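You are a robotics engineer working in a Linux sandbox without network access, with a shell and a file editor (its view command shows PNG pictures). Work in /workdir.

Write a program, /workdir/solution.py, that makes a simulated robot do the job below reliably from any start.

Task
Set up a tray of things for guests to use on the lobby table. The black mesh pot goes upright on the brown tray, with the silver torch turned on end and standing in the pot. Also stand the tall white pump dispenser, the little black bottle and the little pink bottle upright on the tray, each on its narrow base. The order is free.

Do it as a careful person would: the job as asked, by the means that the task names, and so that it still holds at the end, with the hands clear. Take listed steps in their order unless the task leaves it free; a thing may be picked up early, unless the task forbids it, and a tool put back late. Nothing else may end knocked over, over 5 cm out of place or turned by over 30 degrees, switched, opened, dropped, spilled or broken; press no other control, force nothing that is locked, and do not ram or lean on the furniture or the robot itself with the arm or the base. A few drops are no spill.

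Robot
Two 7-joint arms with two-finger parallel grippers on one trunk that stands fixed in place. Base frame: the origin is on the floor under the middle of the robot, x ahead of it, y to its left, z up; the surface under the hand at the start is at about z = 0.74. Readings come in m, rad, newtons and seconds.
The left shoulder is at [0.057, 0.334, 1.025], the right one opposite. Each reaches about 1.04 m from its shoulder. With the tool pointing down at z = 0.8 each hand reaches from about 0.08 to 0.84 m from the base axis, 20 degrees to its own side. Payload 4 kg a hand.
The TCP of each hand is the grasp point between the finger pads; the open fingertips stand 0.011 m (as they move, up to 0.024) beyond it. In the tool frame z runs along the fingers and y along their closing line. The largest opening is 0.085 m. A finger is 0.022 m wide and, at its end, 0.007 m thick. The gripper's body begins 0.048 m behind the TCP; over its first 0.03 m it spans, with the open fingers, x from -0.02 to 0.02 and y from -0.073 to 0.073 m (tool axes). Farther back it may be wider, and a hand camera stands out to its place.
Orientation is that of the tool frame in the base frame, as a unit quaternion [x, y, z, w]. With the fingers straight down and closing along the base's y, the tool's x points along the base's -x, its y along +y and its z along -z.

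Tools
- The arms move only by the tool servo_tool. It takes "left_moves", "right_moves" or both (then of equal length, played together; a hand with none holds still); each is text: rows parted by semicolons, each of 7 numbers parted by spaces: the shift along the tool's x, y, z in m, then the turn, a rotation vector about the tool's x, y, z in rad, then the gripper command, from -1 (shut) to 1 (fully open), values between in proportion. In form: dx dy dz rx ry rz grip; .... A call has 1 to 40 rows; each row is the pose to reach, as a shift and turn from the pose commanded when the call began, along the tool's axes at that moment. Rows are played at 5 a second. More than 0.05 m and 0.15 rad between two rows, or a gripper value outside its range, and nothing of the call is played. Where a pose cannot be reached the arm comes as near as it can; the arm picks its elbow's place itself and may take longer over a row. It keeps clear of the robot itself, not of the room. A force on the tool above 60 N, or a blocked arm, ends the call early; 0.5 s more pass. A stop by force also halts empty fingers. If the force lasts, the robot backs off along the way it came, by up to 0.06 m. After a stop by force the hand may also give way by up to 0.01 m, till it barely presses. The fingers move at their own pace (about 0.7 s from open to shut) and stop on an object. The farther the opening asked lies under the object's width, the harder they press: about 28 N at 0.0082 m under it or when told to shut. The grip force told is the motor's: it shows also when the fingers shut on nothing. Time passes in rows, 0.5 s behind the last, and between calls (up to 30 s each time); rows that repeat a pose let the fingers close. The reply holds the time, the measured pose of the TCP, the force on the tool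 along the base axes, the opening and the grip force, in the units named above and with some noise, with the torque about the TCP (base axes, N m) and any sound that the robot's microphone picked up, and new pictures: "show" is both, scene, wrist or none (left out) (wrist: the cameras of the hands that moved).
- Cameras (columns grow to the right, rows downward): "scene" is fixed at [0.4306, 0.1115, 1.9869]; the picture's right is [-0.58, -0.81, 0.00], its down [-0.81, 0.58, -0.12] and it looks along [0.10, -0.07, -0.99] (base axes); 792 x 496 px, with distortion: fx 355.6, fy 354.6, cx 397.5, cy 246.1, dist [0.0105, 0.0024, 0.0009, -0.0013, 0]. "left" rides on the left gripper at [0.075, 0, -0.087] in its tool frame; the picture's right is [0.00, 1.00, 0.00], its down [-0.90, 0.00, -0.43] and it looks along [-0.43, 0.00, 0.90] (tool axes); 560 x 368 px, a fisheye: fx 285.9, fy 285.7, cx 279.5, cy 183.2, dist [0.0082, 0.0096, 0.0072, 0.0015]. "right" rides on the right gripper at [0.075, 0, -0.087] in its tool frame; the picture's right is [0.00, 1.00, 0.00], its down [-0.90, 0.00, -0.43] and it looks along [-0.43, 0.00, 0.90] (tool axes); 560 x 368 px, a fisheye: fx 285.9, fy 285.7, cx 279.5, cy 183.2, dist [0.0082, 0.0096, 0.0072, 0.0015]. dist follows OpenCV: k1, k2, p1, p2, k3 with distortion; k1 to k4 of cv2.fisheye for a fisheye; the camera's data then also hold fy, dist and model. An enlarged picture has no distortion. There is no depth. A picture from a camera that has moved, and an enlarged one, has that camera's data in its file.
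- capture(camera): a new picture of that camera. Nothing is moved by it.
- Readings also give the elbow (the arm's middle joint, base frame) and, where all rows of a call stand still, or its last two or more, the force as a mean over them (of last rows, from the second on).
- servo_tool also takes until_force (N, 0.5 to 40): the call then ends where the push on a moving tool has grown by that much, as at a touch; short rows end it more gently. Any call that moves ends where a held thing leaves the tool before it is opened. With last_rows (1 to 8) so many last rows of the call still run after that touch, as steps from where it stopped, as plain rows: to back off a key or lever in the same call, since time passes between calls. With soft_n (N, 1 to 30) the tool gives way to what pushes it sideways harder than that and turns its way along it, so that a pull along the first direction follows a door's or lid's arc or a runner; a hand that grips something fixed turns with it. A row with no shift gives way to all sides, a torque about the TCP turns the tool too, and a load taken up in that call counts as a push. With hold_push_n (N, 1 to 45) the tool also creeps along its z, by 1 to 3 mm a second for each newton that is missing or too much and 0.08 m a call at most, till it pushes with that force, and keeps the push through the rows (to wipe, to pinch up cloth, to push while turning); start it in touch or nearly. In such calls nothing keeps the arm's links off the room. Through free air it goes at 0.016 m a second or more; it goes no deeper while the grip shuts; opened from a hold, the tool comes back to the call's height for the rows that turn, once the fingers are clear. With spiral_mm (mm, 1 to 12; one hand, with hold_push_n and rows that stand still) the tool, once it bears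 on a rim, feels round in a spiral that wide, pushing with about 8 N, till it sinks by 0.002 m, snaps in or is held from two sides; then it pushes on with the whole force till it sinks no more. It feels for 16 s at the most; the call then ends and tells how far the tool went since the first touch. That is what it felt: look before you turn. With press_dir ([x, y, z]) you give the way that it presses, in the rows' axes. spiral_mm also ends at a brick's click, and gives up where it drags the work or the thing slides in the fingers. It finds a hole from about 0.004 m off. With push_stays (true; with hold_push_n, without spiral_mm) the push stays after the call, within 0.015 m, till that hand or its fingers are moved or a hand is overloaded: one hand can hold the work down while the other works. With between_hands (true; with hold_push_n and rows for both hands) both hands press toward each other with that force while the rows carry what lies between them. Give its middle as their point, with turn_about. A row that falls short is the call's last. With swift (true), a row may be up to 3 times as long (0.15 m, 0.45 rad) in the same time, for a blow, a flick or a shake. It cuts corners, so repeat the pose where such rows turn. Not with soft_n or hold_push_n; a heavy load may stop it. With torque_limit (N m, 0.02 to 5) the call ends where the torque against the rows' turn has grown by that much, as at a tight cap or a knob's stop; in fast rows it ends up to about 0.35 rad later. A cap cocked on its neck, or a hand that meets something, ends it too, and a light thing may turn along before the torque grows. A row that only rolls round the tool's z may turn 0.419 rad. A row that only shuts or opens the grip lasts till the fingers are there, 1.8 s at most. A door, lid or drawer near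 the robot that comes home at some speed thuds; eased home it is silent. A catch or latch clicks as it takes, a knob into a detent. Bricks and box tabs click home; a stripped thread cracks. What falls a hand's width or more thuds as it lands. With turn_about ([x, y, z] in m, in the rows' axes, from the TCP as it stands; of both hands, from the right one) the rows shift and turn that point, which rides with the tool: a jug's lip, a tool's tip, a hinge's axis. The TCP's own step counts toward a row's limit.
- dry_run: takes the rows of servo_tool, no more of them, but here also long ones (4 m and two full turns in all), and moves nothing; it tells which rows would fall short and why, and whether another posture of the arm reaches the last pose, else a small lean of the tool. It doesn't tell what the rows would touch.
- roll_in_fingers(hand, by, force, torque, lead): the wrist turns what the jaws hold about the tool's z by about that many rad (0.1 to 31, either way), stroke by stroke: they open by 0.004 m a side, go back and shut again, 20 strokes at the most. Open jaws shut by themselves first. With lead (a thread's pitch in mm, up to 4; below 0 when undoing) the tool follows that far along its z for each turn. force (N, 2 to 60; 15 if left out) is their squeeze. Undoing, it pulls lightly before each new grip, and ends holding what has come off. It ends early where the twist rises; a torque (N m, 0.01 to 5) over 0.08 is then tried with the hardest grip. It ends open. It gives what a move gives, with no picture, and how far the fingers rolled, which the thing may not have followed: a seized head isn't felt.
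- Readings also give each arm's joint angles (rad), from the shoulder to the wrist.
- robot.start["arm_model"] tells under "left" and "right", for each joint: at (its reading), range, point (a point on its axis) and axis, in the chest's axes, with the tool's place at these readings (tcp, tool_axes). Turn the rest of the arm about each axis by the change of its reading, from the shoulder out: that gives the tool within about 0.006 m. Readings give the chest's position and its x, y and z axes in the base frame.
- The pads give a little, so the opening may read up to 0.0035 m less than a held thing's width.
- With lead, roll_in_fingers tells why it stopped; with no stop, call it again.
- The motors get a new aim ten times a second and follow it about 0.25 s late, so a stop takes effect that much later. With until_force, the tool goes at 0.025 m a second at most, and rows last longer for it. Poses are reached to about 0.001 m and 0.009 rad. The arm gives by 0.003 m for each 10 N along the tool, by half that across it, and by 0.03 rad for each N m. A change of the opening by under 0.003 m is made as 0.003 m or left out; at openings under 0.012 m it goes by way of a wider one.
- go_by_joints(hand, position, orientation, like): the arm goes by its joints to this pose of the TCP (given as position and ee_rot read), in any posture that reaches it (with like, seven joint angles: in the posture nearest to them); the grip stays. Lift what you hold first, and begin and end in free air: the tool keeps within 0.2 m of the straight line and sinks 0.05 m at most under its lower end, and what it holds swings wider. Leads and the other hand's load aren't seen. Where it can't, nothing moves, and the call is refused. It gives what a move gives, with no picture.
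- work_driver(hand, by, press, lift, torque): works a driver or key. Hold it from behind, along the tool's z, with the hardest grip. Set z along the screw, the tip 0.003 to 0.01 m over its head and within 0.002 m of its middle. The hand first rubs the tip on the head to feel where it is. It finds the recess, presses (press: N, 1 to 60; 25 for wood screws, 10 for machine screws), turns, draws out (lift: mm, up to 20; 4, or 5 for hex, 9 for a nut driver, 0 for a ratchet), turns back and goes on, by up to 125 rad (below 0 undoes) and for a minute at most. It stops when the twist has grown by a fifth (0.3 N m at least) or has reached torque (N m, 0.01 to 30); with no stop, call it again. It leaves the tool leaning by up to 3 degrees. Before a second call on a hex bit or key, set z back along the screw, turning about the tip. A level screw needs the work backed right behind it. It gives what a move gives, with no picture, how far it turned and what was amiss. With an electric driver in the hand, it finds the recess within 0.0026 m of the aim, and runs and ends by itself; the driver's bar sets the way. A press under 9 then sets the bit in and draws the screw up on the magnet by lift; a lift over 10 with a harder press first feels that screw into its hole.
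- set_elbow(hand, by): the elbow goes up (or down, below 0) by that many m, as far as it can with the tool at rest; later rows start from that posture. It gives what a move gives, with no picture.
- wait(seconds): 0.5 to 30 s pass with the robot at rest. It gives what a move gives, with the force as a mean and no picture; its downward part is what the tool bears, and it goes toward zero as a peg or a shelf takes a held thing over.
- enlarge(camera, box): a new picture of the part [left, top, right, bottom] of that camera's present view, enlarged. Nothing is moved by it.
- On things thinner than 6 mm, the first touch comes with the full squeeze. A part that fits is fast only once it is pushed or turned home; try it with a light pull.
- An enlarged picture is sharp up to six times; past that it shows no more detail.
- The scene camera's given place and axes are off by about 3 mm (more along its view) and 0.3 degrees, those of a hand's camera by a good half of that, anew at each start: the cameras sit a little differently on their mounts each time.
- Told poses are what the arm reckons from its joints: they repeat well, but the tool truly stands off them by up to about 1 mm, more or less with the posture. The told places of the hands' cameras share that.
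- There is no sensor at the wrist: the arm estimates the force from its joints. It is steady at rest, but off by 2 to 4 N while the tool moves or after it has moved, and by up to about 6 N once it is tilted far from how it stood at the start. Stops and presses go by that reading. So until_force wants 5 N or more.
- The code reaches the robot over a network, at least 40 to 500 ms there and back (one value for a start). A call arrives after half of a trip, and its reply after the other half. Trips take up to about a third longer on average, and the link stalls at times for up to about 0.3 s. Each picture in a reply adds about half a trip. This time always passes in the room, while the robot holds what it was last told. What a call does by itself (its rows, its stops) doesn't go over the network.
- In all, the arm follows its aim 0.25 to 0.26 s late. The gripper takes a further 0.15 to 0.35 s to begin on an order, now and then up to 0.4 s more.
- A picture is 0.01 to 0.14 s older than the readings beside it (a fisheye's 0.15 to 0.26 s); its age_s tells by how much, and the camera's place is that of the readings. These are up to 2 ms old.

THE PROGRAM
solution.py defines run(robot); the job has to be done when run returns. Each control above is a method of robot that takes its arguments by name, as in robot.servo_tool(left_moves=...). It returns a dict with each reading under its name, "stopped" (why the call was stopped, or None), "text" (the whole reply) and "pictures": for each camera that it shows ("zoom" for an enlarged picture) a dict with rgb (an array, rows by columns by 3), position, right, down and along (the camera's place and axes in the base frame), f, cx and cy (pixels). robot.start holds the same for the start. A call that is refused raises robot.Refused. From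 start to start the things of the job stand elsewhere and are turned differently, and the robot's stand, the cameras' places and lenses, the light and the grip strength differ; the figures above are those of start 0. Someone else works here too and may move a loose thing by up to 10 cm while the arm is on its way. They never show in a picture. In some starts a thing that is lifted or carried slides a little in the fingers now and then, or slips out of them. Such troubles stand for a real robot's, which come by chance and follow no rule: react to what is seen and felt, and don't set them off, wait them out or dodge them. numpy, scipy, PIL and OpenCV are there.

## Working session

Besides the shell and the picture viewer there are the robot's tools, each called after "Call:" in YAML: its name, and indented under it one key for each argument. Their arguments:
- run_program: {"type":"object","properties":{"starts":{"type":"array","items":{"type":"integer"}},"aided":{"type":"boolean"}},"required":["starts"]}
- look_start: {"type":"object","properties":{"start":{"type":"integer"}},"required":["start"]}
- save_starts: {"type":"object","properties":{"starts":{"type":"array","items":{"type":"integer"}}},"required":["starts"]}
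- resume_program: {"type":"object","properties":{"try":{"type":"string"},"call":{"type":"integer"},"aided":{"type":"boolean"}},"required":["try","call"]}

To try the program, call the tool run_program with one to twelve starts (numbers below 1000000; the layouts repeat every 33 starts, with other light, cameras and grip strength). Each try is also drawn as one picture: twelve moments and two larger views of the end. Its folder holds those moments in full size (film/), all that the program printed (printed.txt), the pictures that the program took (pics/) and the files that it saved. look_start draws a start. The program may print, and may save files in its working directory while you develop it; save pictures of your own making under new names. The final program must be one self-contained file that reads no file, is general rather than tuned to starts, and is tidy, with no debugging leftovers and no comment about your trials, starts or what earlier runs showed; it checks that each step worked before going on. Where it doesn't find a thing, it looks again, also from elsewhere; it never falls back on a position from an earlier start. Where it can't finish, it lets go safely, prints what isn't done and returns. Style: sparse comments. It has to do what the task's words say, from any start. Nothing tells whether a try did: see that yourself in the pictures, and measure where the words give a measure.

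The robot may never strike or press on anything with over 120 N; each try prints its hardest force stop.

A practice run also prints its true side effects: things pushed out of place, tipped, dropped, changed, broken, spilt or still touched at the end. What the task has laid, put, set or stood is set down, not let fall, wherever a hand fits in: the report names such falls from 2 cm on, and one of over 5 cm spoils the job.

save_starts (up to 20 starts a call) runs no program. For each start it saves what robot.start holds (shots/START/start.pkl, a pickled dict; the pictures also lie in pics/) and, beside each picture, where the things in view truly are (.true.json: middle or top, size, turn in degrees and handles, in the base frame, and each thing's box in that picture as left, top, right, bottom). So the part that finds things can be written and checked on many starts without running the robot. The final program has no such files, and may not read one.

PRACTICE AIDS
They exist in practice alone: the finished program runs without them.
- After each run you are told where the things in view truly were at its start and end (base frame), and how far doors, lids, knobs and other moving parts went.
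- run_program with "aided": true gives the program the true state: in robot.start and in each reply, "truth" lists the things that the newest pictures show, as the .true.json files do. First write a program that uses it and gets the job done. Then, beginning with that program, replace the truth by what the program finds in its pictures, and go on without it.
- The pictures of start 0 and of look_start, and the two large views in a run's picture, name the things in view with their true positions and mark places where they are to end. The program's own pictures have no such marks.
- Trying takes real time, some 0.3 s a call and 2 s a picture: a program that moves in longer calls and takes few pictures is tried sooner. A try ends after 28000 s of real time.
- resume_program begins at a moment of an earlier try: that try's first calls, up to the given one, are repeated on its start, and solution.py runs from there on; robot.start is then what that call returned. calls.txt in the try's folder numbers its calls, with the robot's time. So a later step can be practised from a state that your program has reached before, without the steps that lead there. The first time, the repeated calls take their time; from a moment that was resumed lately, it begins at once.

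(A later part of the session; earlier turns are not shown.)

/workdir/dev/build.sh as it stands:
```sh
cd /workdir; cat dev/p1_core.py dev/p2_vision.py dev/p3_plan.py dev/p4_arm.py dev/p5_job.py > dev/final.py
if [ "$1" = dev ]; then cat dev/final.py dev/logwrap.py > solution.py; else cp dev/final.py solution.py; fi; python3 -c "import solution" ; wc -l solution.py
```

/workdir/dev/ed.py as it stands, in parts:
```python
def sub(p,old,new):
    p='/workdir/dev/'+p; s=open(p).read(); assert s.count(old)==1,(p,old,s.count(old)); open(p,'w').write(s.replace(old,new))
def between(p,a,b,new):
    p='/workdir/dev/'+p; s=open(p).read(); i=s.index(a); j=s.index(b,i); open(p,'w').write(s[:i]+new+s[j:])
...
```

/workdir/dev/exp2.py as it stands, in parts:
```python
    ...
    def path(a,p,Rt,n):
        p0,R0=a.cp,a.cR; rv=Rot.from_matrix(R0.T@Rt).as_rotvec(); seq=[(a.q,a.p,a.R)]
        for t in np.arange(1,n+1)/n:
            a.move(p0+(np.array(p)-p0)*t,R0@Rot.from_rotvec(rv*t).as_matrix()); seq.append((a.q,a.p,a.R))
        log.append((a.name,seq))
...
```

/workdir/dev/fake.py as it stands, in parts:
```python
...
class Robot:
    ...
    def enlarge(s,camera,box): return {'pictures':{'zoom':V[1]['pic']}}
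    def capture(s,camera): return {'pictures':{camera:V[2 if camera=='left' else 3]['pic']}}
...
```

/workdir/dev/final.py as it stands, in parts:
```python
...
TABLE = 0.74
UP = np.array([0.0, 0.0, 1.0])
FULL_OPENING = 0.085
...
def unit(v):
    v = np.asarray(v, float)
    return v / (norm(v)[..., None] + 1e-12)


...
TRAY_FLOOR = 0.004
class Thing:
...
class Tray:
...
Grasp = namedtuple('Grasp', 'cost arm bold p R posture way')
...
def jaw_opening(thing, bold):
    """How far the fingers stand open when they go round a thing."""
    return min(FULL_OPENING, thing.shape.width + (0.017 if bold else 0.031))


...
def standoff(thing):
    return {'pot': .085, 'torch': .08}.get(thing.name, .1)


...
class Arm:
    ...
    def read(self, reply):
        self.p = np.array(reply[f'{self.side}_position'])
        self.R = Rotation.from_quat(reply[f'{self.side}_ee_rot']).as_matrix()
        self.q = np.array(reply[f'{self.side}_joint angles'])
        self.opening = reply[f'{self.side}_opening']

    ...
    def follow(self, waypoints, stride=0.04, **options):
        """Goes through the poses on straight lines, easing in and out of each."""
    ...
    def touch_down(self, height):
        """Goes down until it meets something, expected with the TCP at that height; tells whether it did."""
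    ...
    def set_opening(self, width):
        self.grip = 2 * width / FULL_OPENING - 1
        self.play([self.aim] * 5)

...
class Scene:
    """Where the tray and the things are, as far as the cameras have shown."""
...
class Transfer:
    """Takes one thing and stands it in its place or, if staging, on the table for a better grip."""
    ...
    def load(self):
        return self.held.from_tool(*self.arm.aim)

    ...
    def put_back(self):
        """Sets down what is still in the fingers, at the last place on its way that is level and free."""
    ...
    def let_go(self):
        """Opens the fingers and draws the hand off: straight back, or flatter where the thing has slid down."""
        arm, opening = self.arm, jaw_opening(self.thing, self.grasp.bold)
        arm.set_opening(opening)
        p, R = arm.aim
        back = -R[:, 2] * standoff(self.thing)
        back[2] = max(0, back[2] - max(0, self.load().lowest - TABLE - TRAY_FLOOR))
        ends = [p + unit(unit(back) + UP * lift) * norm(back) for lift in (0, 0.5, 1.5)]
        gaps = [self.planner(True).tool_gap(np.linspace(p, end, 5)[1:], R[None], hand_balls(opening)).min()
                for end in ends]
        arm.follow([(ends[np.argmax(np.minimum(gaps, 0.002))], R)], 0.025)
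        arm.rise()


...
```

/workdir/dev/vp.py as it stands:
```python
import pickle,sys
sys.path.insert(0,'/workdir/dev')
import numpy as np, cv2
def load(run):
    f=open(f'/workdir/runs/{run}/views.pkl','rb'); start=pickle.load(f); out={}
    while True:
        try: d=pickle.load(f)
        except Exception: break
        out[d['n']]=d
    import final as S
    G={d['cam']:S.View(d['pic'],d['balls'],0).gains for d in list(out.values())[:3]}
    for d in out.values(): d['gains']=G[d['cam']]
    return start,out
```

View /workdir/runs/017_start232/film.png

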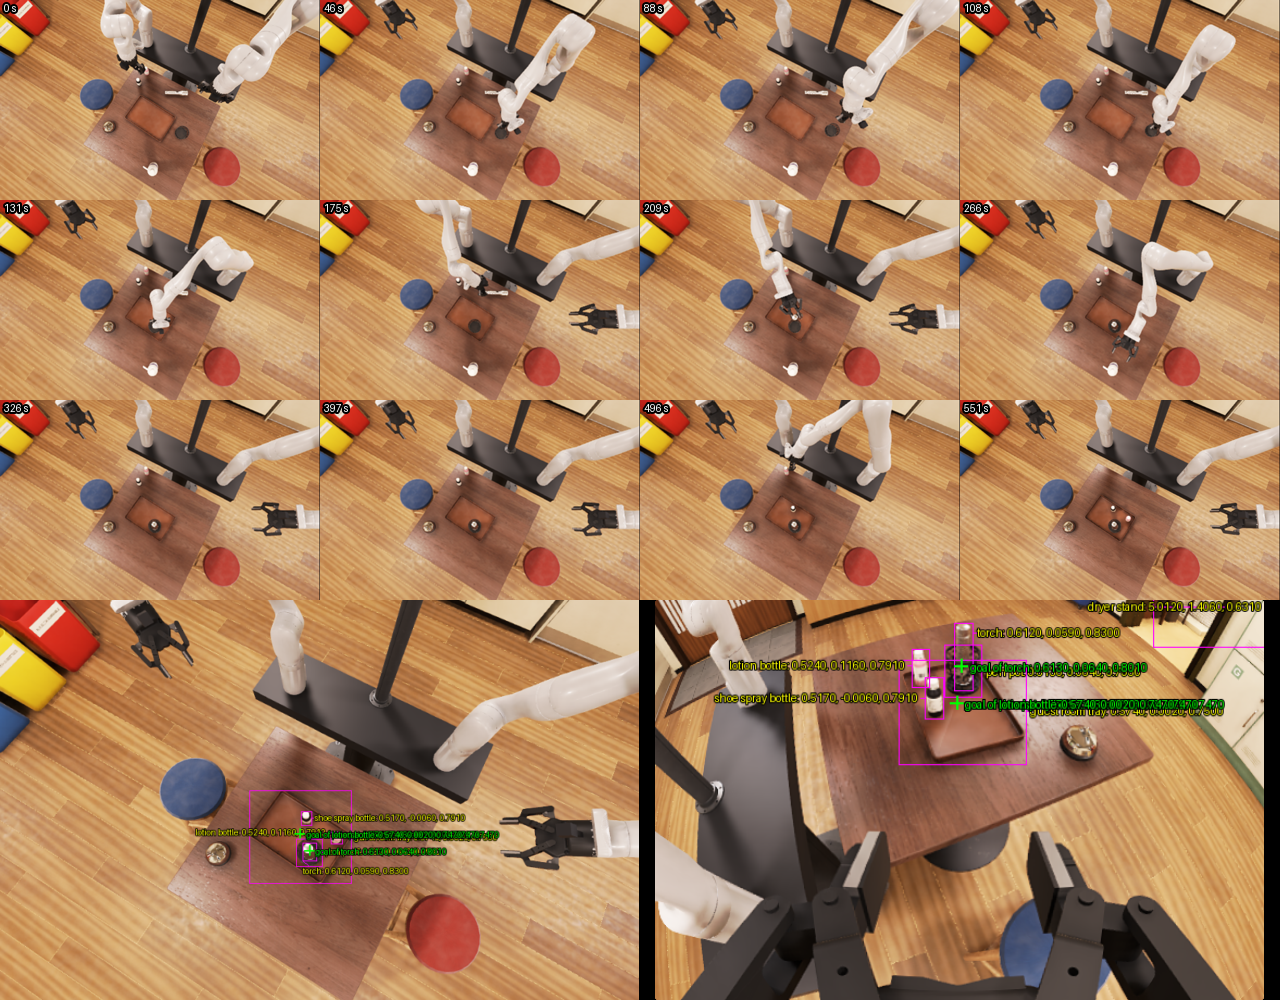

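```bash
cd /workdir; ls runs/017_start232 runs/017_start232/film; sed -n '116,132p' runs/017_start232/calls.txt | cut -c1-700; cat dev/show.py; ls runs/017_start232/pics | sed -n '120,140p'
```

```text
runs/017_start232:
calls.txt
film
film.png
log.txt
pics
printed.txt
solution.py
views.pkl

runs/017_start232/film:
00_0s.png
01_46s.png
02_88s.png
03_108s.png
04_131s.png
05_175s.png
06_209s.png
07_266s.png
08_326s.png
09_397s.png
10_496s.png
11_551s.png
116 266.2 s servo_tool
117 270.0 s servo_tool
118 270.4 s capture
119 273.6 s servo_tool
120 273.9 s capture
121 276.6 s servo_tool
122 277.0 s capture
123 279.4 s servo_tool
124 281.9 s servo_tool
125 283.6 s servo_tool
126 286.2 s servo_tool
127 288.5 s servo_tool
128 291.2 s servo_tool
129 299.2 s go_by_joints
130 299.6 s enlarge
131 300.1 s capture
132 300.7 s capture
"""show.py run:n,n,n ... draws believed (green) and true (cyan) things and robot balls"""
import sys; sys.path.insert(0,'/workdir/dev')
from rp import *
ims=[]
for a in sys.argv[1:]:
    run,ns=a.split(':'); st,V=load(run)
    for n in map(int,ns.split(',')):
        d=V[n]; v=view(d); im=d['pic']['rgb'].copy(); k=500/im.shape[1]; k=min(k,330/im.shape[0]); im=cv2.resize(im,None,fx=k,fy=k,interpolation=cv2.INTER_AREA)
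        tray,T=state(d)
        def dots(P,col):
            if len(P):
                for u,w in zip(*v.project(np.array(P))):
                    if abs(u)<5000 and abs(w)<5000: cv2.circle(im,(int(round((u+.5)*k-.5)),int(round((w+.5)*k-.5))),0,col,-1)
        for t in T.values(): dots(v.pattern(t,[o for o in T.values() if o is not t]).edges,(0,255,0))
        if tray:
            P=np.array([np.append(tray.centre+(np.array(c)*S.TRAY_HALF)@tray.axes,.758) for s in np.linspace(-1,1,25) for c in((s,1),(s,-1),(1,s),(-1,s))]); dots(P[v.shows(P,list(T.values()))],(0,255,255))
        cv2.putText(im,f"{run[-3:]} {n} {d['cam']}",(4,16),0,.5,(255,0,0),2)
        o=np.zeros((330,500,3),np.uint8); o[:im.shape[0],:im.shape[1]]=im[:330,:500]; ims.append(o)
while len(ims)%3: ims.append(ims[0]*0)
cv2.imwrite('/workdir/v/a.png',np.vstack([np.hstack(ims[i:i+3]) for i in range(0,len(ims),3)])[...,::-1])
128_right.png
132_zoom.json
132_zoom.png
133_left.json
133_left.png
134_right.json
134_right.png
136_zoom.json
136_zoom.png
137_left.json
137_left.png
138_right.json
138_right.png
142_left.json
142_left.png
144_left.json
144_left.png
146_left.json
146_left.png
156_zoom.json
156_zoom.png
```

```bash
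cd /workdir; cat > /tmp/a.py <<'E'
import sys; sys.path.insert(0,'/workdir/dev')
from rp import *
st,V=load('017_start232')
for n in (64,65,66,67):
    d=V[n]; print(n,d['call'],d['cam'],d['arms']['left'][0],d['arms']['left'][1].round(2).tolist(),d['arms']['left'][3]); print({k:v for k,v in d['truth'].items() if 'gel' in k})
E
python3 /tmp/a.py; python3 dev/show.py 017_start232:62,63,64,65,66,67; cat dev/rp.py
```

```text
64 118 left [0.803 0.182 0.868] [[0.35, 0.0, 0.94], [0.0, -1.0, -0.0], [0.94, 0.0, -0.35]] 0.0853
{'hand gel pump bottle': {'name': 'hand gel pump bottle', 'centre': [0.838, 0.182, 0.825], 'size': [0.058, 0.058, 0.171], 'yaw': 0.0, 'tilt': 0, 'foot_top_z': [0.74, 0.911]}}
65 120 left [0.84  0.182 0.854] [[0.35, 0.0, 0.94], [0.0, -1.0, -0.0], [0.94, 0.0, -0.35]] 0.0853
{'hand gel pump bottle': {'name': 'hand gel pump bottle', 'centre': [0.838, 0.182, 0.825], 'size': [0.058, 0.058, 0.171], 'yaw': 0.0, 'tilt': 0, 'foot_top_z': [0.74, 0.911]}}
66 122 left [0.84  0.182 0.855] [[0.34, 0.0, 0.94], [0.0, -1.0, -0.0], [0.94, 0.0, -0.34]] 0.0575
{'hand gel pump bottle': {'name': 'hand gel pump bottle', 'centre': [0.838, 0.182, 0.825], 'size': [0.058, 0.058, 0.171], 'yaw': 0.0, 'tilt': 0, 'foot_top_z': [0.74, 0.911]}}
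67 130 scene [0.38 0.47 1.12] [[0.22, -0.92, 0.32], [-0.51, -0.39, -0.76], [0.83, 0.0, -0.56]] 0.0853
{'hand gel pump bottle': {'name': 'hand gel pump bottle', 'centre': [0.72, 0.243, 0.036], 'size': [0.058, 0.058, 0.171], 'yaw': -51.0, 'tilt': 85, 'foot_top_z': [-0.01, 0.081]}}
"""replay of looks: rp.py run [first] [last]"""
import sys,re,time; sys.path.insert(0,'/workdir/dev')
from vp import *
import final as S
np.set_printoptions(precision=3,suppress=True,linewidth=200)
NAMES={'pen pot':'pot','torch':'torch','hand gel pump bottle':'pump','shoe spray bottle':'black','lotion bottle':'pink','desk bell':'bell'}
def view(d): return S.View(d['pic'],d['balls'],d['error'],d.get('gains'))
def looks(run):
    return [int(m) for m in re.findall(r'look#(\d+)',open(f'/workdir/runs/{run}/log.txt').read())]
def group(V,n):
    k=n
    while V[k]['cam']!='scene': k-=1
    return [V[i] for i in range(k,n+1)]
def state(d):
    return (S.Tray(*d['tray']) if d['tray'] else None),{k:S.Thing(k,*t) for k,t in d['things'].items()}
class FR:
    class Refused(Exception): pass
    def __init__(s,st): s.start=st
def scene_at(st,d,fresh=False):
    r=FR(st); arms=[S.Arm(r,k) for k in ('left','right')]
    for a in arms: a.p,a.R,a.q,a.opening=d['arms'][a.side]; a.aim=(a.p,a.R)
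    sc=S.Scene(r,arms)
    if not fresh: sc.tray,sc.things=state(d)
    return sc
def report(sc,d):
    o=''
    for k,n in NAMES.items():
        t=sc.things.get(n); x=d['truth'].get(k)
        o+=f' |{n} '+('MISSING' if t is None else ('L'*int(t.lying)+(f"e{np.linalg.norm(t.middle[:2]-x['centre'][:2])*1000:.0f}" if x else str(t.middle[:2]))))
    return o
if __name__=='__main__':
    run=sys.argv[1]; st,V=load(run)
    for n in map(int,sys.argv[2:]):
        g=group(V,n); sc=scene_at(st,g[0],True); t0=time.time(); sc.update([view(x) for x in g],clear=True); print(n,report(sc,g[0]),f'{time.time()-t0:.0f}s',sc.waiting())
        if sc.waiting(): tr=S.plan_transfer(sc,sc.waiting(),[]); print(tr and (tr.name,tr.arm.side,tr.grasp.cost))
```

View /workdir/v/a.png

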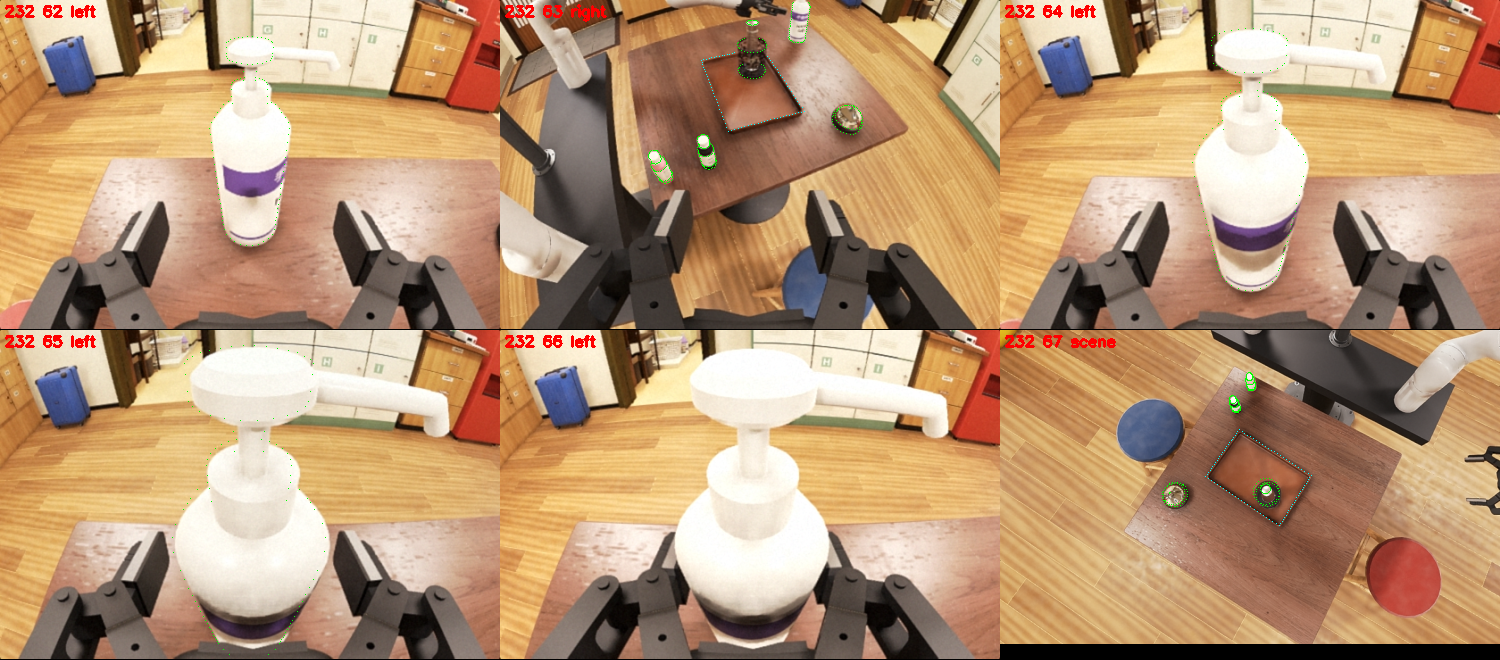

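```bash
cd /workdir; for f in runs/01[1-7]*/log.txt; do if grep -q "PUT BACK" $f; then echo "== $f"; grep -B5 -A2 "PUT BACK" $f | grep -v "look#" | cut -c1-150; fi; done; echo; grep -h -c . runs/01[1-7]*/log.txt | wc -l
```

```text
== runs/013_start104/log.txt
[74 143s]    shut op 0.0296 rel [35. -1. 15.] tilt 0 foot 0.74
[76 145s]   stop: stopped in row 5 (left hand): the held thing left the tool; the commanded pose is now the measured one
[76 145s] SETBACK it slipped out of the grip
[76 145s]    PUT BACK op 0.0
[83 164s] TORCH left cost 4.5 tilt 80 cam -1   [0.437 0.253 0.763] [-0.167 -0.985 -0.05 ]
== runs/013_start105/log.txt
[18 47s]    shut op 0.0065 rel [ -7. -38.  42.] tilt 1 foot 0.74
[20 49s]   stop: stopped in row 4 (left hand): the held thing left the tool; the commanded pose is now the measured one
[20 49s] SETBACK it slipped out of the grip
[20 49s]    PUT BACK op 0.0
[27 60s] POT left cost 0.8 tilt 15 cam 1   [0.677 0.157 0.74 ] [0. 0. 1.]
--
[109 180s]    shut op 0.0575 rel [-29.  -0.   9.] tilt 0 foot 0.74
[112 182s]    leg#62 False 0.10@3 op 0.0572 rel [-61.  -1.  20.] tilt 1 foot 0.75
[112 182s] SETBACK it slid in the fingers
[112 182s]    PUT BACK op 0.0572
[114 186s]    touch True dz 35 op 0.0572
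--
[133 213s]    shut op 0.0572 rel [-28.  -0.   9.] tilt 0 foot 0.74
[135 216s]   stop: stopped in row 4 (right hand): the held thing left the tool; the commanded pose is now the measured one
[135 216s] SETBACK it slipped out of the grip
[135 216s]    PUT BACK op 0.0251
[137 218s]    touch True dz 52 op 0.0251
--
[168 353s]    shut op 0.0313 rel [-4.  1.  8.] tilt 0 foot 0.74
[170 356s]   stop: stopped in row 4 (right hand): the held thing left the tool; the commanded pose is now the measured one
[170 356s] SETBACK it slipped out of the grip
[170 356s]    PUT BACK op 0.0216
[172 358s]    touch True dz 46 op 0.0213
== runs/014_start105/log.txt
[145 255s]    leg#83 True 0.58@-7 op 0.0575 rel [-30.   0.  13.] tilt 0 foot 0.872
[147 258s]    leg#84 True 0.85@0 op 0.0575 rel [-31.  -0.  13.] tilt 0 foot 0.873
[149 260s]    leg#85 True 0.84@0 op 0.0575 rel [-31.   0.  12.] tilt 0 foot 0.873
[152 260s] SETBACK there is no way to its place
[152 260s]    PUT BACK op 0.0575
[155 285s]    touch True dz 4 op 0.0575
== runs/014_start211/log.txt
[95 163s]    shut op 0.0578 rel [-29.  -0.   7.] tilt 0 foot 0.74
[97 165s]   stop: stopped in row 4 (right hand): the arm was blocked; the commanded pose is now the measured one
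[98 165s]    leg#55 True 0.93@0 op 0.0578 rel [-30.  -1.   7.] tilt 2 foot 0.746
[98 165s] SETBACK the arm was held up
[98 165s]    PUT BACK op 0.0578
[99 168s]    touch True dz -0 op 0.0578
== runs/014_start215/log.txt
[55 129s]    shut op 0.0297 rel [-2.  2.  7.] tilt 0 foot 0.74
[57 131s]   stop: stopped in row 5 (right hand): the held thing left the tool; the commanded pose is now the measured one
[57 131s] SETBACK it slipped out of the grip
[57 131s]    PUT BACK op 0.0
[64 152s] TORCH left cost 5.4 tilt 80 cam 1   [0.237 0.27  0.763] [ 0.54 -0.84 -0.05]
== runs/016_start210/log.txt
[23 59s]    leg#13 True 0.70@0 op 0.006 rel [ -9. -36.  41.] tilt 1 foot 0.786
[25 62s]    leg#14 True 0.71@0 op 0.006 rel [ -8. -36.  41.] tilt 0 foot 0.786
[27 64s]    leg#15 True 0.88@0 op 0.006 rel [ -8. -37.  41.] tilt 0 foot 0.786
[29 66s]    leg#16 False 0.14@-1 op 0.0044 rel [ -4. -36.  43.] tilt 8 foot 0.778
[29 66s] SETBACK it slid in the fingers
[29 66s]    PUT BACK op 0.0044
[31 75s]    touch True dz 6 op 0.0044
--
[96 192s]    shut op 0.0296 rel [-34.   1.  14.] tilt 0 foot 0.74
[98 194s]   stop: stopped in row 5 (right hand): the held thing left the tool; the commanded pose is now the measured one
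[98 194s] SETBACK it slipped out of the grip
[98 194s]    PUT BACK op 0.0
[105 208s] TORCH left cost 4.4 tilt 80 cam -1   [ 0.284 -0.092  0.763] [ 0.032  0.998 -0.05 ]
== runs/016_start219/log.txt
[100 166s]    shut op 0.0572 rel [-27.   0.  12.] tilt 0 foot 0.74
[102 169s]   stop: stopped in row 4 (left hand): the held thing left the tool; the commanded pose is now the measured one
[102 169s] SETBACK it slipped out of the grip
[102 169s]    PUT BACK op 0.0256
[104 171s]    touch True dz 54 op 0.0256
== runs/017_start229/log.txt
[138 266s]    shut op 0.0315 rel [-5. -0.  8.] tilt 0 foot 0.74
[141 270s]    leg#76 False 0.15@10 op 0.0312 rel [-16.  -1.  38.] tilt 1 foot 0.944
[141 270s] SETBACK it slid in the fingers
[141 270s]    PUT BACK op 0.0312
[144 284s]    touch True dz 31 op 0.0312
== runs/017_start232/log.txt
[121 277s]    shut op 0.0575 rel [-29.  -0.   8.] tilt 0 foot 0.74
[123 279s]   stop: stopped in row 5 (left hand): the held thing left the tool; the commanded pose is now the measured one
[123 279s] SETBACK it slipped out of the grip
[123 279s]    PUT BACK op 0.0272
[125 284s]    touch True dz 67 op 0.0272
[129 299s]   sound: ['heard: thud, thud, thud']

42
```

```bash
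cd /workdir; cat > /tmp/exp.py <<'E'

def run(robot):
    np.set_printoptions(precision=4, suppress=True)
    arm = Arm(robot, 'left'); arm.grip = -1
    def look(tag):
        r = robot.capture(camera='left')
        r2 = robot.enlarge(camera='right', box=[330, 0, 510, 120])
        print(tag, arm.p, arm.opening, r.get('left_ft_force'), [(t['name'], t['centre'], t.get('tilt'), t.get('yaw'), t.get('foot_top_z')) for t in r['truth'] if 'gel' in t['name'] and 'centre' in t])
    print(robot.start['text'][:600])
    look('slip')
    print(arm.touch_down(0.855)); look('touch')
    for w in (0.04, 0.055, 0.07, 0.085):
        arm.set_opening(w); look(f'open {w}')
    p, R = arm.aim
    for d in (0.02, 0.05, 0.094):
        arm.follow([(p - np.array([d, 0, 0]), R)], 0.025); look(f'back {d}')
E
cat dev/final.py /tmp/exp.py > solution.py
```

```text
(no output)
```

Call:
resume_program:
  try: "017_start232"
  call: 123
  aided: true

```text
start 232: the program ran to its end; ended at 308 s after 27 calls; force stops 0; side effects: hand gel pump is still touched; picture: runs/018_start232/film.png
truly, at the start (base frame, m): pen pot middle [0.563, 0.237, 0.789], turned -111.0 degrees; guest room tray middle [0.574, 0.002, 0.75], turned 86.0 degrees; torch middle [0.328, 0.075, 0.762], turned 116.0 degrees; hand gel pump bottle middle [0.838, 0.182, 0.825], turned 0.0 degrees; shoe spray bottle middle [0.397, -0.196, 0.787], turned 43.0 degrees; lotion bottle middle [0.295, -0.193, 0.787], turned 178.0 degrees
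truly, at the end (base frame, m): pen pot middle [0.613, 0.064, 0.793], turned -130.0 degrees; guest room tray middle [0.574, 0.002, 0.75], turned 86.0 degrees; torch middle [0.612, 0.059, 0.83], turned 69.0 degrees; dryer stand middle [5.012, 1.406, 0.631], turned -90.0 degrees; hand gel pump bottle middle [0.741, 0.141, 0.828], turned 10.0 degrees; shoe spray bottle middle [0.397, -0.196, 0.787], turned 43.0 degrees; lotion bottle middle [0.295, -0.193, 0.787], turned 178.0 degrees; hand gel pump middle [0.738, 0.147, 0.937], slid to -0.0 (shut 0.0, open 0.014); desk bell middle [0.767, -0.21, 0.771], turned -90.0 degrees
truly, parts that move: hand gel pump slides from 0 (shut) to 14 (open) mm: -0 at the start, -0 to 0.6 on the way, -0 at the end
clock: 279.4
left_position: [0.8398, 0.1821, 0.9427]
left_ee_rot: [0.82, 0.0, 0.573, 0.001]
left_ft_force: [-0.2, 1.1, -3.8]
left_wrist_torque: [-0.05, 0.12, -0.02]
left_opening: 0.0272
left_gripper_force: 31.2
left_joint angles: [0.63, 0.923, 0.567, 1.641, -0.154, -0.487, -0.37]
left_elbow: [0.3359, 0.136, 1.2759]
right_position: [0.38, -0.4702, 1.1199]
right_ee_rot: [0.736, 0.487, 0.393, -0.259]
right_ft_force: [1.0, -0.4, -0.9]
right_wrist_torque: [0.2, 0.05, 0.15]
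right_opening: 0.0595
right_gripper_force: 0.1
right_joint angles: [-1.307, 0.386, -0.367, 1.618, -0.679, 1.719, 2.194]
right_e
slip [0.8398 0.1821 0.9427] 0.0272 None [('hand gel pump bottle', [0.841, 0.179, 0.846], 2, 6.0, [0.759, 0.933]), ('hand gel pump', [0.844, 0.174, 0.955], None, None, None)]
True
touch [0.8404 0.1814 0.9223] 0.0272 None [('hand gel pump bottle', [0.841, 0.179, 0.826], 2, 6.0, [0.74, 0.913]), ('hand gel pump', [0.844, 0.173, 0.934], None, None, None)]
open 0.04 [0.8396 0.1823 0.9211] 0.04 None [('hand gel pump bottle', [0.84, 0.176, 0.826], 0, 8.0, [0.74, 0.911]), ('hand gel pump', [0.841, 0.167, 0.934], None, None, None)]
open 0.055 [0.8399 0.1823 0.9216] 0.0548 None [('hand gel pump bottle', [0.839, 0.165, 0.826], 2, 7.0, [0.74, 0.913]), ('hand gel pump', [0.839, 0.16, 0.935], None, None, None)]
open 0.07 [0.84   0.1827 0.9213] 0.0695 None [('hand gel pump bottle', [0.835, 0.156, 0.827], 3, 9.0, [0.74, 0.914]), ('hand gel pump', [0.836, 0.153, 0.936], None, None, None)]
open 0.085 [0.8393 0.1823 0.9214] 0.0853 None [('hand gel pump bottle', [0.83, 0.143, 0.828], 6, 12.0, [0.739, 0.916]), ('hand gel pump', [0.831, 0.146, 0.937], None, None, None)]
back 0.02 [0.8192 0.1821 0.9219] 0.0853 None [('hand gel pump bottle', [0.811, 0.142, 0.828], 7, 12.0, [0.739, 0.917]), ('hand gel pump', [0.811, 0.146, 0.937], None, None, None)]
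back 0.05 [0.7898 0.1822 0.9219] 0.0853 None [('hand gel pump bottle', [0.784, 0.141, 0.828], 8, 12.0, [0.739, 0.917]), ('hand gel pump', [0.782, 0.147, 0.937], None, None, None)]
back 0.094 [0.7461 0.1819 0.9229] 0.0853 None [('hand gel pump bottle', [0.741, 0.141, 0.828], 8, 10.0, [0.739, 0.917]), ('hand gel pump', [0.738, 0.147, 0.937], None, None, None)]
```

```bash
cd /workdir; ls runs/018_start232/pics | tr '\n' ' '; python3 - <<'E'
import cv2,glob,numpy as np
L=sorted(glob.glob('runs/018_start232/pics/*left.png'))[-9:]; Z=sorted(glob.glob('runs/018_start232/pics/*zoom.png'))[-9:]
ims=[cv2.resize(cv2.imread(f),(420,276)) for f in [L[0],L[1],L[3],L[5],L[8],Z[0],Z[1],Z[3],Z[5],Z[8]]]
cv2.imwrite('v/a.png',np.vstack([np.hstack(ims[:5]),np.hstack(ims[5:])]))
E
```

```text
149_left.json 149_left.png 150_zoom.json 150_zoom.png 154_left.json 154_left.png 155_zoom.json 155_zoom.png 157_left.json 157_left.png 158_zoom.json 158_zoom.png 160_left.json 160_left.png 161_zoom.json 161_zoom.png 163_left.json 163_left.png 165_zoom.json 165_zoom.png 167_left.json 167_left.png 168_zoom.json 168_zoom.png 170_left.json 170_left.png 171_zoom.json 171_zoom.png 173_left.json 173_left.png 174_zoom.json 174_zoom.png 176_left.json 176_left.png 177_zoom.json 177_zoom.png 
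```

View /workdir/v/a.png

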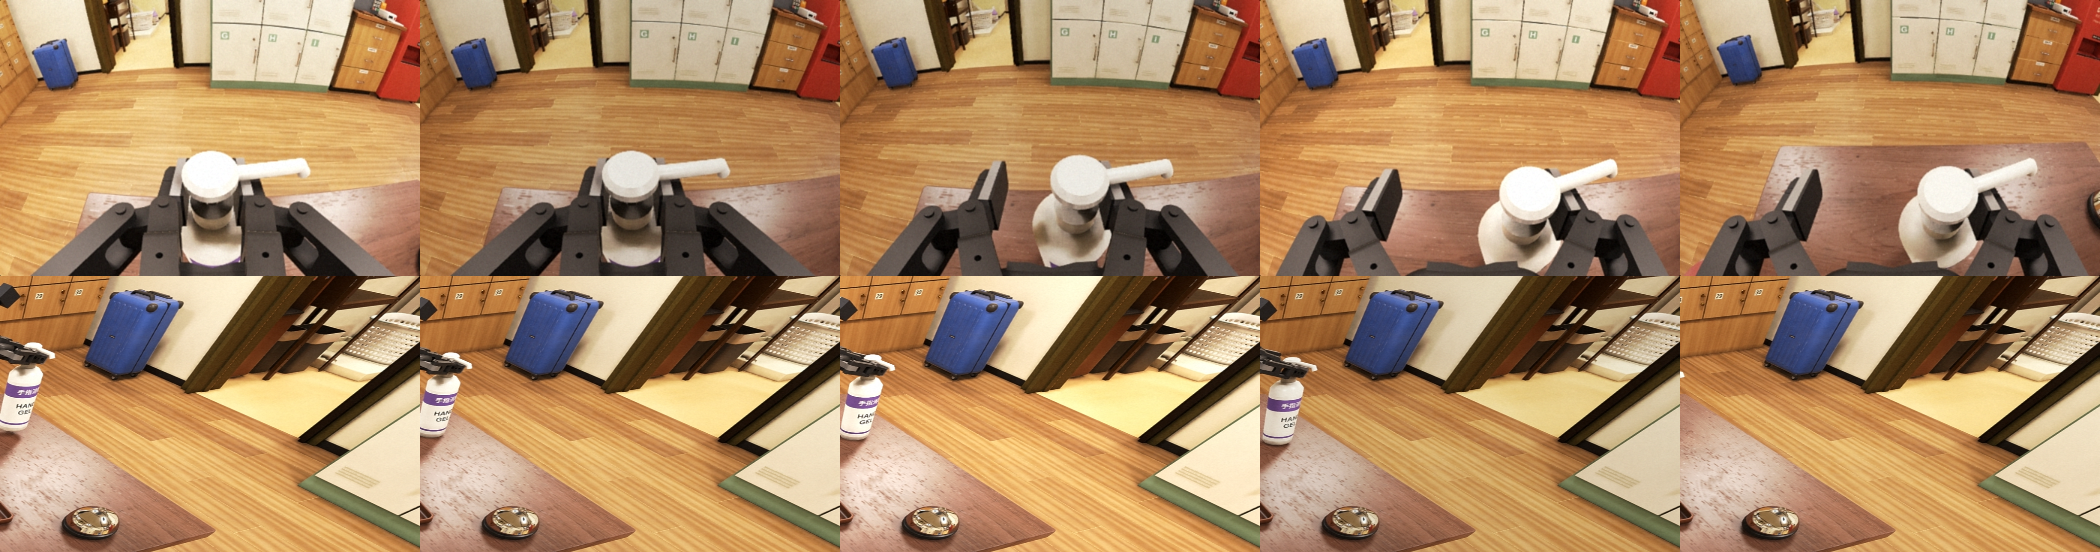

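```bash
cd /workdir; cat dev/ed.py; cat > /tmp/e.py <<'E'
exec(open('/workdir/dev/ed.py').read())
sub(J, '''        arm, opening = self.arm, jaw_opening(self.thing, self.grasp.bold)
        arm.set_opening(opening)
        p, R = arm.aim
        back = -R[:, 2] * standoff(self.thing)
        back[2] = max(0, back[2] - max(0, self.load().lowest - TABLE - TRAY_FLOOR))
''', '''        arm, opening = self.arm, jaw_opening(self.thing, self.grasp.bold)
        slid = max(0, self.load().lowest - TABLE - TRAY_FLOOR)
        if self.name == 'pump' and self.trail and slid > 0.025:  # it may hang on a finger by its spout
            for width, sink in ((arm.opening + 0.008, 0.009), (self.thing.shape.width + 0.01, 0.015)):
                arm.set_opening(width)
                arm.follow([(arm.aim[0] - UP * sink, arm.aim[1])], 0.005, until_force=10)
        arm.set_opening(opening)
        p, R = arm.aim
        back = -R[:, 2] * standoff(self.thing)
        back[2] = max(0, back[2] - slid)
''')
E
python3 /tmp/e.py; sh dev/build.sh; cat > /tmp/exp.py <<'E'

def run(robot):
    np.set_printoptions(precision=4, suppress=True)
    arms = [Arm(robot, s) for s in ('left', 'right')]
    arm = min(arms, key=lambda a: a.p[2]); arm.grip = -1
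    def look(tag):
        r = robot.capture(camera=arm.side)
        print(tag, arm.p, arm.opening, [(t['centre'], t.get('tilt'), t.get('yaw')) for t in r['truth'] if 'gel pump b' in t['name'] and 'centre' in t])
    sc = Scene.__new__(Scene); sc.robot, sc.arms, sc.things, sc.tray = robot, arms, {}, Tray((0.1, 0), 0)
    sc.things['pump'] = Thing('pump', [arm.p[0], arm.p[1], TABLE], UP)
    g = Grasp(0, arm, False, np.array([arm.p[0], arm.p[1], TABLE + .115]), arm.R, None, None)
    t = Transfer(sc, 'pump', g, False); del sc.things['pump']; t.trail = [(g.p, g.R)]
    look('slip'); t.put_back(); look('down')
    f0 = arm.follow
    def follow(*a, **k):
        look('before'); r = f0(*a, **k); look(f'after {r}'); return r
    arm.follow = follow
    t.let_go()
    r = robot.capture(camera='scene')
E
cat dev/final.py /tmp/exp.py > solution.py
```

```text
def sub(p,old,new):
    p='/workdir/dev/'+p; s=open(p).read(); assert s.count(old)==1,(p,old,s.count(old)); open(p,'w').write(s.replace(old,new))
def between(p,a,b,new):
    p='/workdir/dev/'+p; s=open(p).read(); i=s.index(a); j=s.index(b,i); open(p,'w').write(s[:i]+new+s[j:])
C,V,P,A,J='p1_core.py','p2_vision.py','p3_plan.py','p4_arm.py','p5_job.py'
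1328 solution.py
```

Call:
resume_program:
  try: "017_start232"
  call: 123
  aided: true

```text
start 232: the program ran to its end; ended at 306 s after 20 calls; force stops 0; side effects: none; picture: runs/019_start232/film.png
truly, at the start (base frame, m): pen pot middle [0.563, 0.237, 0.789], turned -111.0 degrees; guest room tray middle [0.574, 0.002, 0.75], turned 86.0 degrees; torch middle [0.328, 0.075, 0.762], turned 116.0 degrees; hand gel pump bottle middle [0.838, 0.182, 0.825], turned 0.0 degrees; shoe spray bottle middle [0.397, -0.196, 0.787], turned 43.0 degrees; lotion bottle middle [0.295, -0.193, 0.787], turned 178.0 degrees
truly, at the end (base frame, m): pen pot middle [0.613, 0.064, 0.793], turned -130.0 degrees; guest room tray middle [0.574, 0.002, 0.75], turned 86.0 degrees; torch middle [0.612, 0.059, 0.83], turned 69.0 degrees; dryer stand middle [5.012, 1.406, 0.631], turned -90.0 degrees; hand gel pump bottle middle [0.838, 0.176, 0.825], turned 6.0 degrees; shoe spray bottle middle [0.397, -0.196, 0.787], turned 43.0 degrees; lotion bottle middle [0.295, -0.193, 0.787], turned 178.0 degrees; hand gel pump middle [0.839, 0.167, 0.934], slid to -0.0 (shut 0.0, open 0.014)
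truly, parts that move: hand gel pump slides from 0 (shut) to 14 (open) mm: 0.5 at the start, -0 to 0.6 on the way, -0 at the end
slip [0.8398 0.1821 0.9427] 0.0272 [([0.841, 0.179, 0.846], 2, 6.0)]
down [0.8403 0.1816 0.9222] 0.0272 [([0.84, 0.179, 0.826], 2, 6.0)]
before [0.8396 0.1821 0.9217] 0.0352 [([0.84, 0.177, 0.826], 1, 6.0)]
after True [0.8396 0.1822 0.9128] 0.0352 [([0.838, 0.177, 0.826], 0, 6.0)]
before [0.8396 0.1822 0.9128] 0.068 [([0.838, 0.176, 0.825], 0, 6.0)]
after True [0.8395 0.1819 0.8983] 0.068 [([0.838, 0.176, 0.825], 0, 6.0)]
before [0.8395 0.1819 0.8986] 0.0853 [([0.838, 0.176, 0.825], 0, 6.0)]
after True [0.7452 0.1822 0.8987] 0.0853 [([0.838, 0.176, 0.825], 0, 6.0)]
before [0.7452 0.1822 0.8987] 0.0853 [([0.838, 0.176, 0.825], 0, 6.0)]
after True [0.7462 0.182  1.0801] 0.0853 [([0.838, 0.176, 0.825], 0, 6.0)]
```

Call:
resume_program:
  try: "013_start105"
  call: 135
  aided: true

```text
start 105: the program ran to its end; ended at 236 s after 20 calls; force stops 0; side effects: hand gel pump is still touched; hand gel does not stay where it was left; picture: runs/020_start105/film.png
truly, at the start (base frame, m): pen pot middle [0.66, 0.154, 0.789], turned -173.0 degrees; guest room tray middle [0.469, 0.038, 0.75], turned 86.0 degrees; torch middle [0.277, 0.071, 0.762], turned 89.0 degrees; hand gel pump bottle middle [0.627, -0.124, 0.825], turned -2.0 degrees; shoe spray bottle middle [0.426, -0.219, 0.787], turned -28.0 degrees; lotion bottle middle [0.216, -0.243, 0.787], turned -50.0 degrees; hand gel pump middle [0.627, -0.133, 0.934], slid to -0.0 (shut 0.0, open 0.014); desk bell middle [0.741, -0.21, 0.771], turned -90.0 degrees
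truly, at the end (base frame, m): pen pot middle [0.513, 0.105, 0.793], turned 163.0 degrees; guest room tray middle [0.469, 0.038, 0.75], turned 86.0 degrees; torch middle [0.519, 0.116, 0.83], turned -87.0 degrees; dryer stand middle [4.962, 1.406, 0.631], turned -90.0 degrees; hand gel pump bottle middle [0.612, -0.261, 0.997], turned 2.0 degrees; shoe spray bottle middle [0.426, -0.219, 0.787], turned -28.0 degrees; lotion bottle middle [0.216, -0.243, 0.787], turned -50.0 degrees; hand gel pump middle [0.611, -0.221, 1.098], slid to -0.0 (shut 0.0, open 0.014); desk bell middle [0.741, -0.21, 0.771], turned -90.0 degrees
truly, parts that move: hand gel pump slides from 0 (shut) to 14 (open) mm: -0 at the start, -0 to -0 on the way, -0 at the end
slip [ 0.6253 -0.1203  0.9079] 0.0251 [([0.623, -0.137, 0.829], 12, 1.0)]
down [ 0.625  -0.1214  0.9079] 0.0251 [([0.623, -0.138, 0.829], 12, 0.0)]
before [ 0.6251 -0.1217  0.9074] 0.0335 [([0.623, -0.139, 0.829], 12, 0.0)]
after False [ 0.6254 -0.121   0.9054] 0.0335 [([0.623, -0.14, 0.829], 11, 0.0)]
before [ 0.6256 -0.1213  0.9052] 0.0689 [([0.623, -0.14, 0.829], 11, 0.0)]
after True [ 0.6258 -0.1218  0.8902] 0.0689 [([0.621, -0.151, 0.827], 4, 0.0)]
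before [ 0.6257 -0.1218  0.8901] 0.0853 [([0.621, -0.151, 0.827], 4, 0.0)]
after True [ 0.6152 -0.2152  0.8899] 0.0853 [([0.613, -0.24, 0.827], 3, 0.0)]
before [ 0.6152 -0.2152  0.8899] 0.0853 [([0.613, -0.24, 0.827], 3, 0.0)]
after True [ 0.6153 -0.2142  1.079 ] 0.0853 [([0.611, -0.249, 0.998], 21, 1.0)]
```

Call:
resume_program:
  try: "016_start219"
  call: 102
  aided: true

```text
start 219: the program ran to its end; ended at 187 s after 20 calls; force stops 0; side effects: none; picture: runs/021_start219/film.png
truly, at the start (base frame, m): pen pot middle [0.405, 0.326, 0.789], turned -135.0 degrees; guest room tray middle [0.666, 0.091, 0.75], turned 19.0 degrees; torch middle [0.356, 0.114, 0.762], turned 53.0 degrees; hand gel pump bottle middle [0.818, -0.105, 0.825], turned 168.0 degrees; shoe spray bottle middle [0.536, -0.183, 0.787], turned -173.0 degrees; lotion bottle middle [0.362, -0.103, 0.787], turned 55.0 degrees; hand gel pump middle [0.82, -0.096, 0.934], slid to -0.0 (shut 0.0, open 0.014)
truly, at the end (base frame, m): pen pot middle [0.6, 0.112, 0.793], turned -163.0 degrees; guest room tray middle [0.666, 0.091, 0.75], turned 19.0 degrees; torch middle [0.599, 0.112, 0.83], turned -84.0 degrees; dryer stand middle [4.962, 1.406, 0.631], turned -90.0 degrees; hand gel pump bottle middle [0.82, -0.108, 0.825], turned 163.0 degrees; shoe spray bottle middle [0.536, -0.183, 0.787], turned -173.0 degrees; lotion bottle middle [0.362, -0.103, 0.787], turned 55.0 degrees; hand gel pump middle [0.823, -0.099, 0.934], slid to -0.0 (shut 0.0, open 0.014); desk bell middle [0.867, -0.21, 0.771], turned -90.0 degrees
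truly, parts that move: hand gel pump slides from 0 (shut) to 14 (open) mm: -0 at the start, -0 to -0 on the way, -0 at the end
slip [ 0.8175 -0.1056  0.9099] 0.0256 [([0.821, -0.108, 0.826], 0, 162.0)]
down [ 0.8181 -0.1062  0.9099] 0.0256 [([0.821, -0.108, 0.826], 0, 163.0)]
before [ 0.8172 -0.1066  0.91  ] 0.034 [([0.82, -0.108, 0.825], 0, 163.0)]
after True [ 0.8179 -0.1065  0.9077] 0.034 [([0.821, -0.108, 0.825], 0, 163.0)]
before [ 0.8178 -0.1064  0.9078] 0.068 [([0.82, -0.108, 0.825], 0, 163.0)]
after True [ 0.8174 -0.1064  0.8858] 0.068 [([0.82, -0.108, 0.825], 0, 163.0)]
before [ 0.8174 -0.1064  0.886 ] 0.0848 [([0.82, -0.108, 0.825], 0, 163.0)]
after True [ 0.7306 -0.0681  0.8872] 0.0848 [([0.82, -0.108, 0.825], 0, 163.0)]
before [ 0.7306 -0.0681  0.8872] 0.0848 [([0.82, -0.108, 0.825], 0, 163.0)]
after True [ 0.7316 -0.0687  1.0808] 0.0848 [([0.82, -0.108, 0.825], 0, 163.0)]
```

```bash
cd /workdir; python3 - <<'E'
import cv2,glob,numpy as np
L=sorted(glob.glob('runs/020_start105/pics/*right.png'))[-10:]
ims=[cv2.imread(f) for f in [L[0],L[3],L[5],L[6],L[7],L[9]]]
cv2.imwrite('v/a.png',np.vstack([np.hstack(ims[:3]),np.hstack(ims[3:])]))
E
grep -h "PUMP" runs/01[467]*/log.txt | cut -d' ' -f3- | awk '{print $2,$4,$6,$NF, $9}' | sort -k4 -n | tr '\n' ';'
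```

```text
left 2.4 70 -0.6 [;left 2.3 70 -0.5 [;left 4.1 70 -0.5 [0.909;right 2.1 70 -0.5 [;right 1.3 70 -0.3 [0.787;left 1.4 70 -0.2 [;right 1.0 70 -0.2 [0.744;left 1.3 70 -0.0 [0.844;right 3.5 70 -0.0 [0.836;right 3.8 70 -0.0 [0.845;left 1.1 70 0.1 [0.807;left 3.3 70 0.1 [0.791;right 0.9 70 0.1 [;right 1.2 70 0.1 [0.755;right 1.3 70 0.1 [;right 3.2 70 0.1 [0.761;right 0.9 70 0.2 [;left 0.9 70 0.4 [0.813;right 0.8 70 0.4 [;left 2.7 70 0.6 [;right 1.6 70 0.6 [;left 0.8 70 0.7 [;right 1.5 70 0.7 [;right 0.9 70 0.8 [0.832;right 1.3 70 0.8 [;right 1.7 70 0.8 [0.77;left 0.9 70 0.9 [;left 0.9 70 0.9 [0.796;left 1.5 70 0.9 [;left 1.9 70 0.9 [0.778;right 0.8 70 0.9 [;right 1.0 70 0.9 [;right 1.0 70 0.9 [0.767;right 1.3 70 0.9 [0.697;
```

View /workdir/v/a.png

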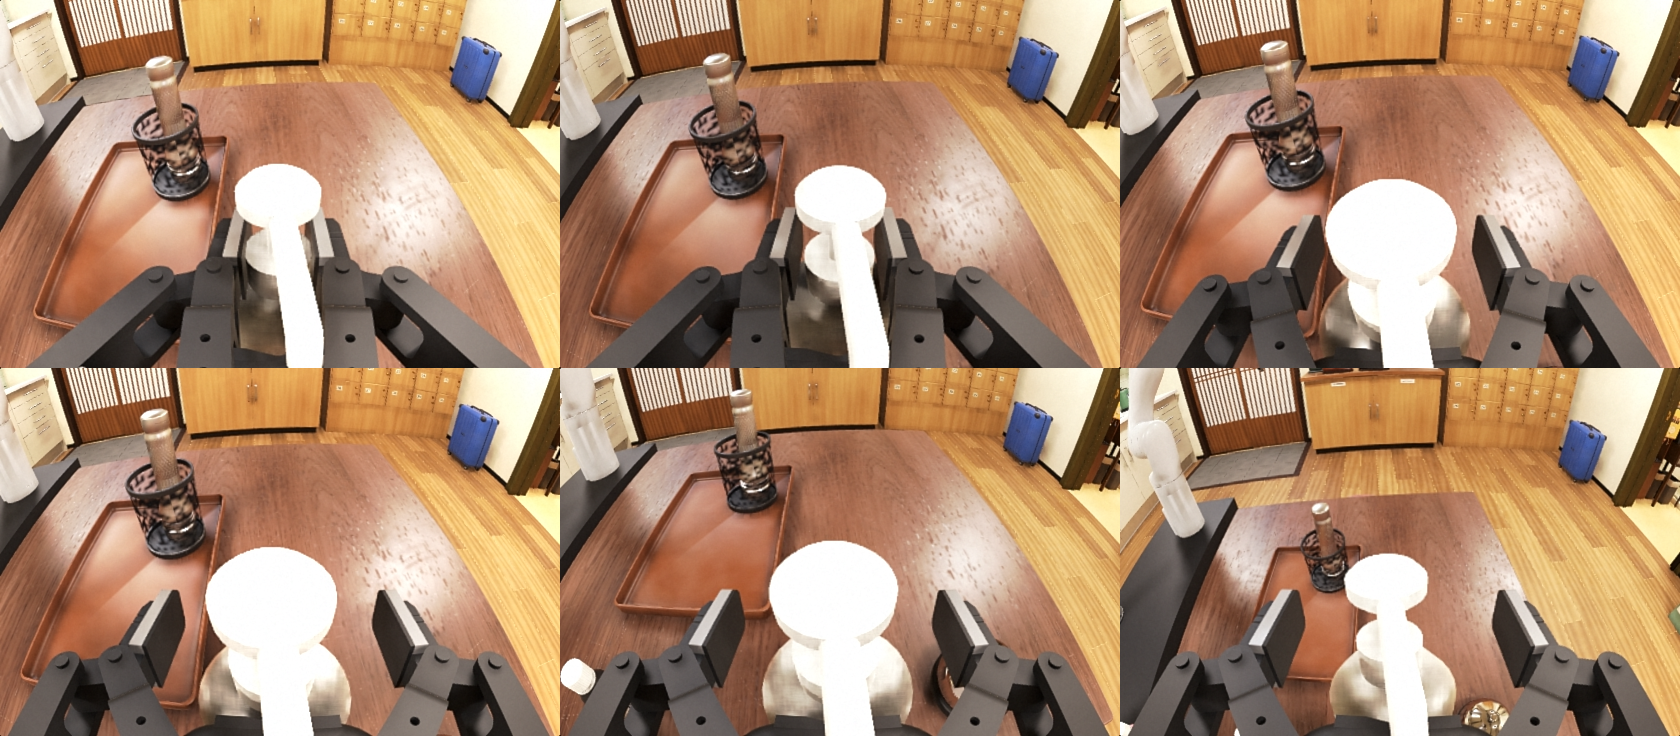

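```bash
cd /workdir; cat > /tmp/e.py <<'E'
exec(open('/workdir/dev/ed.py').read())
between(J, '''    def let_go(self):''', '''        ends = [p + unit(unit(back)''', '''    def slid(self):
        """How much higher the hand stands than it should for setting the thing down."""
        return max(0, self.load().lowest - TABLE - TRAY_FLOOR)

    def unhook(self):
        """A pump that has slid down may hang on the hand by its spout, so the hand sinks away as it opens."""
        arm, (p, R) = self.arm, self.arm.aim
        for width, sink, back in ((arm.opening + 0.008, 0.009, 0), (self.thing.shape.width + 0.012, 0.024, 0.006),
                                  (FULL_OPENING, self.slid(), 0.04)):
            arm.set_opening(width)
            arm.follow([(p - UP * sink - unit(R[:, 2] * (1 - UP)) * back, R)], 0.006, until_force=10)

    def let_go(self):
        """Opens the fingers and draws the hand off: straight back, or flatter where the thing has slid down."""
        arm, opening = self.arm, jaw_opening(self.thing, self.grasp.bold)
        if self.name == 'pump' and self.trail and arm.opening > 0.0025 and self.slid() > 0.025:
            self.unhook()
        arm.set_opening(opening)
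        p, R = arm.aim
        back = -R[:, 2] * standoff(self.thing)
        back[2] = max(0, back[2] - self.slid())
''')
E
python3 /tmp/e.py; sh dev/build.sh; cat dev/final.py /tmp/exp.py > solution.py
```

```text
1337 solution.py
```

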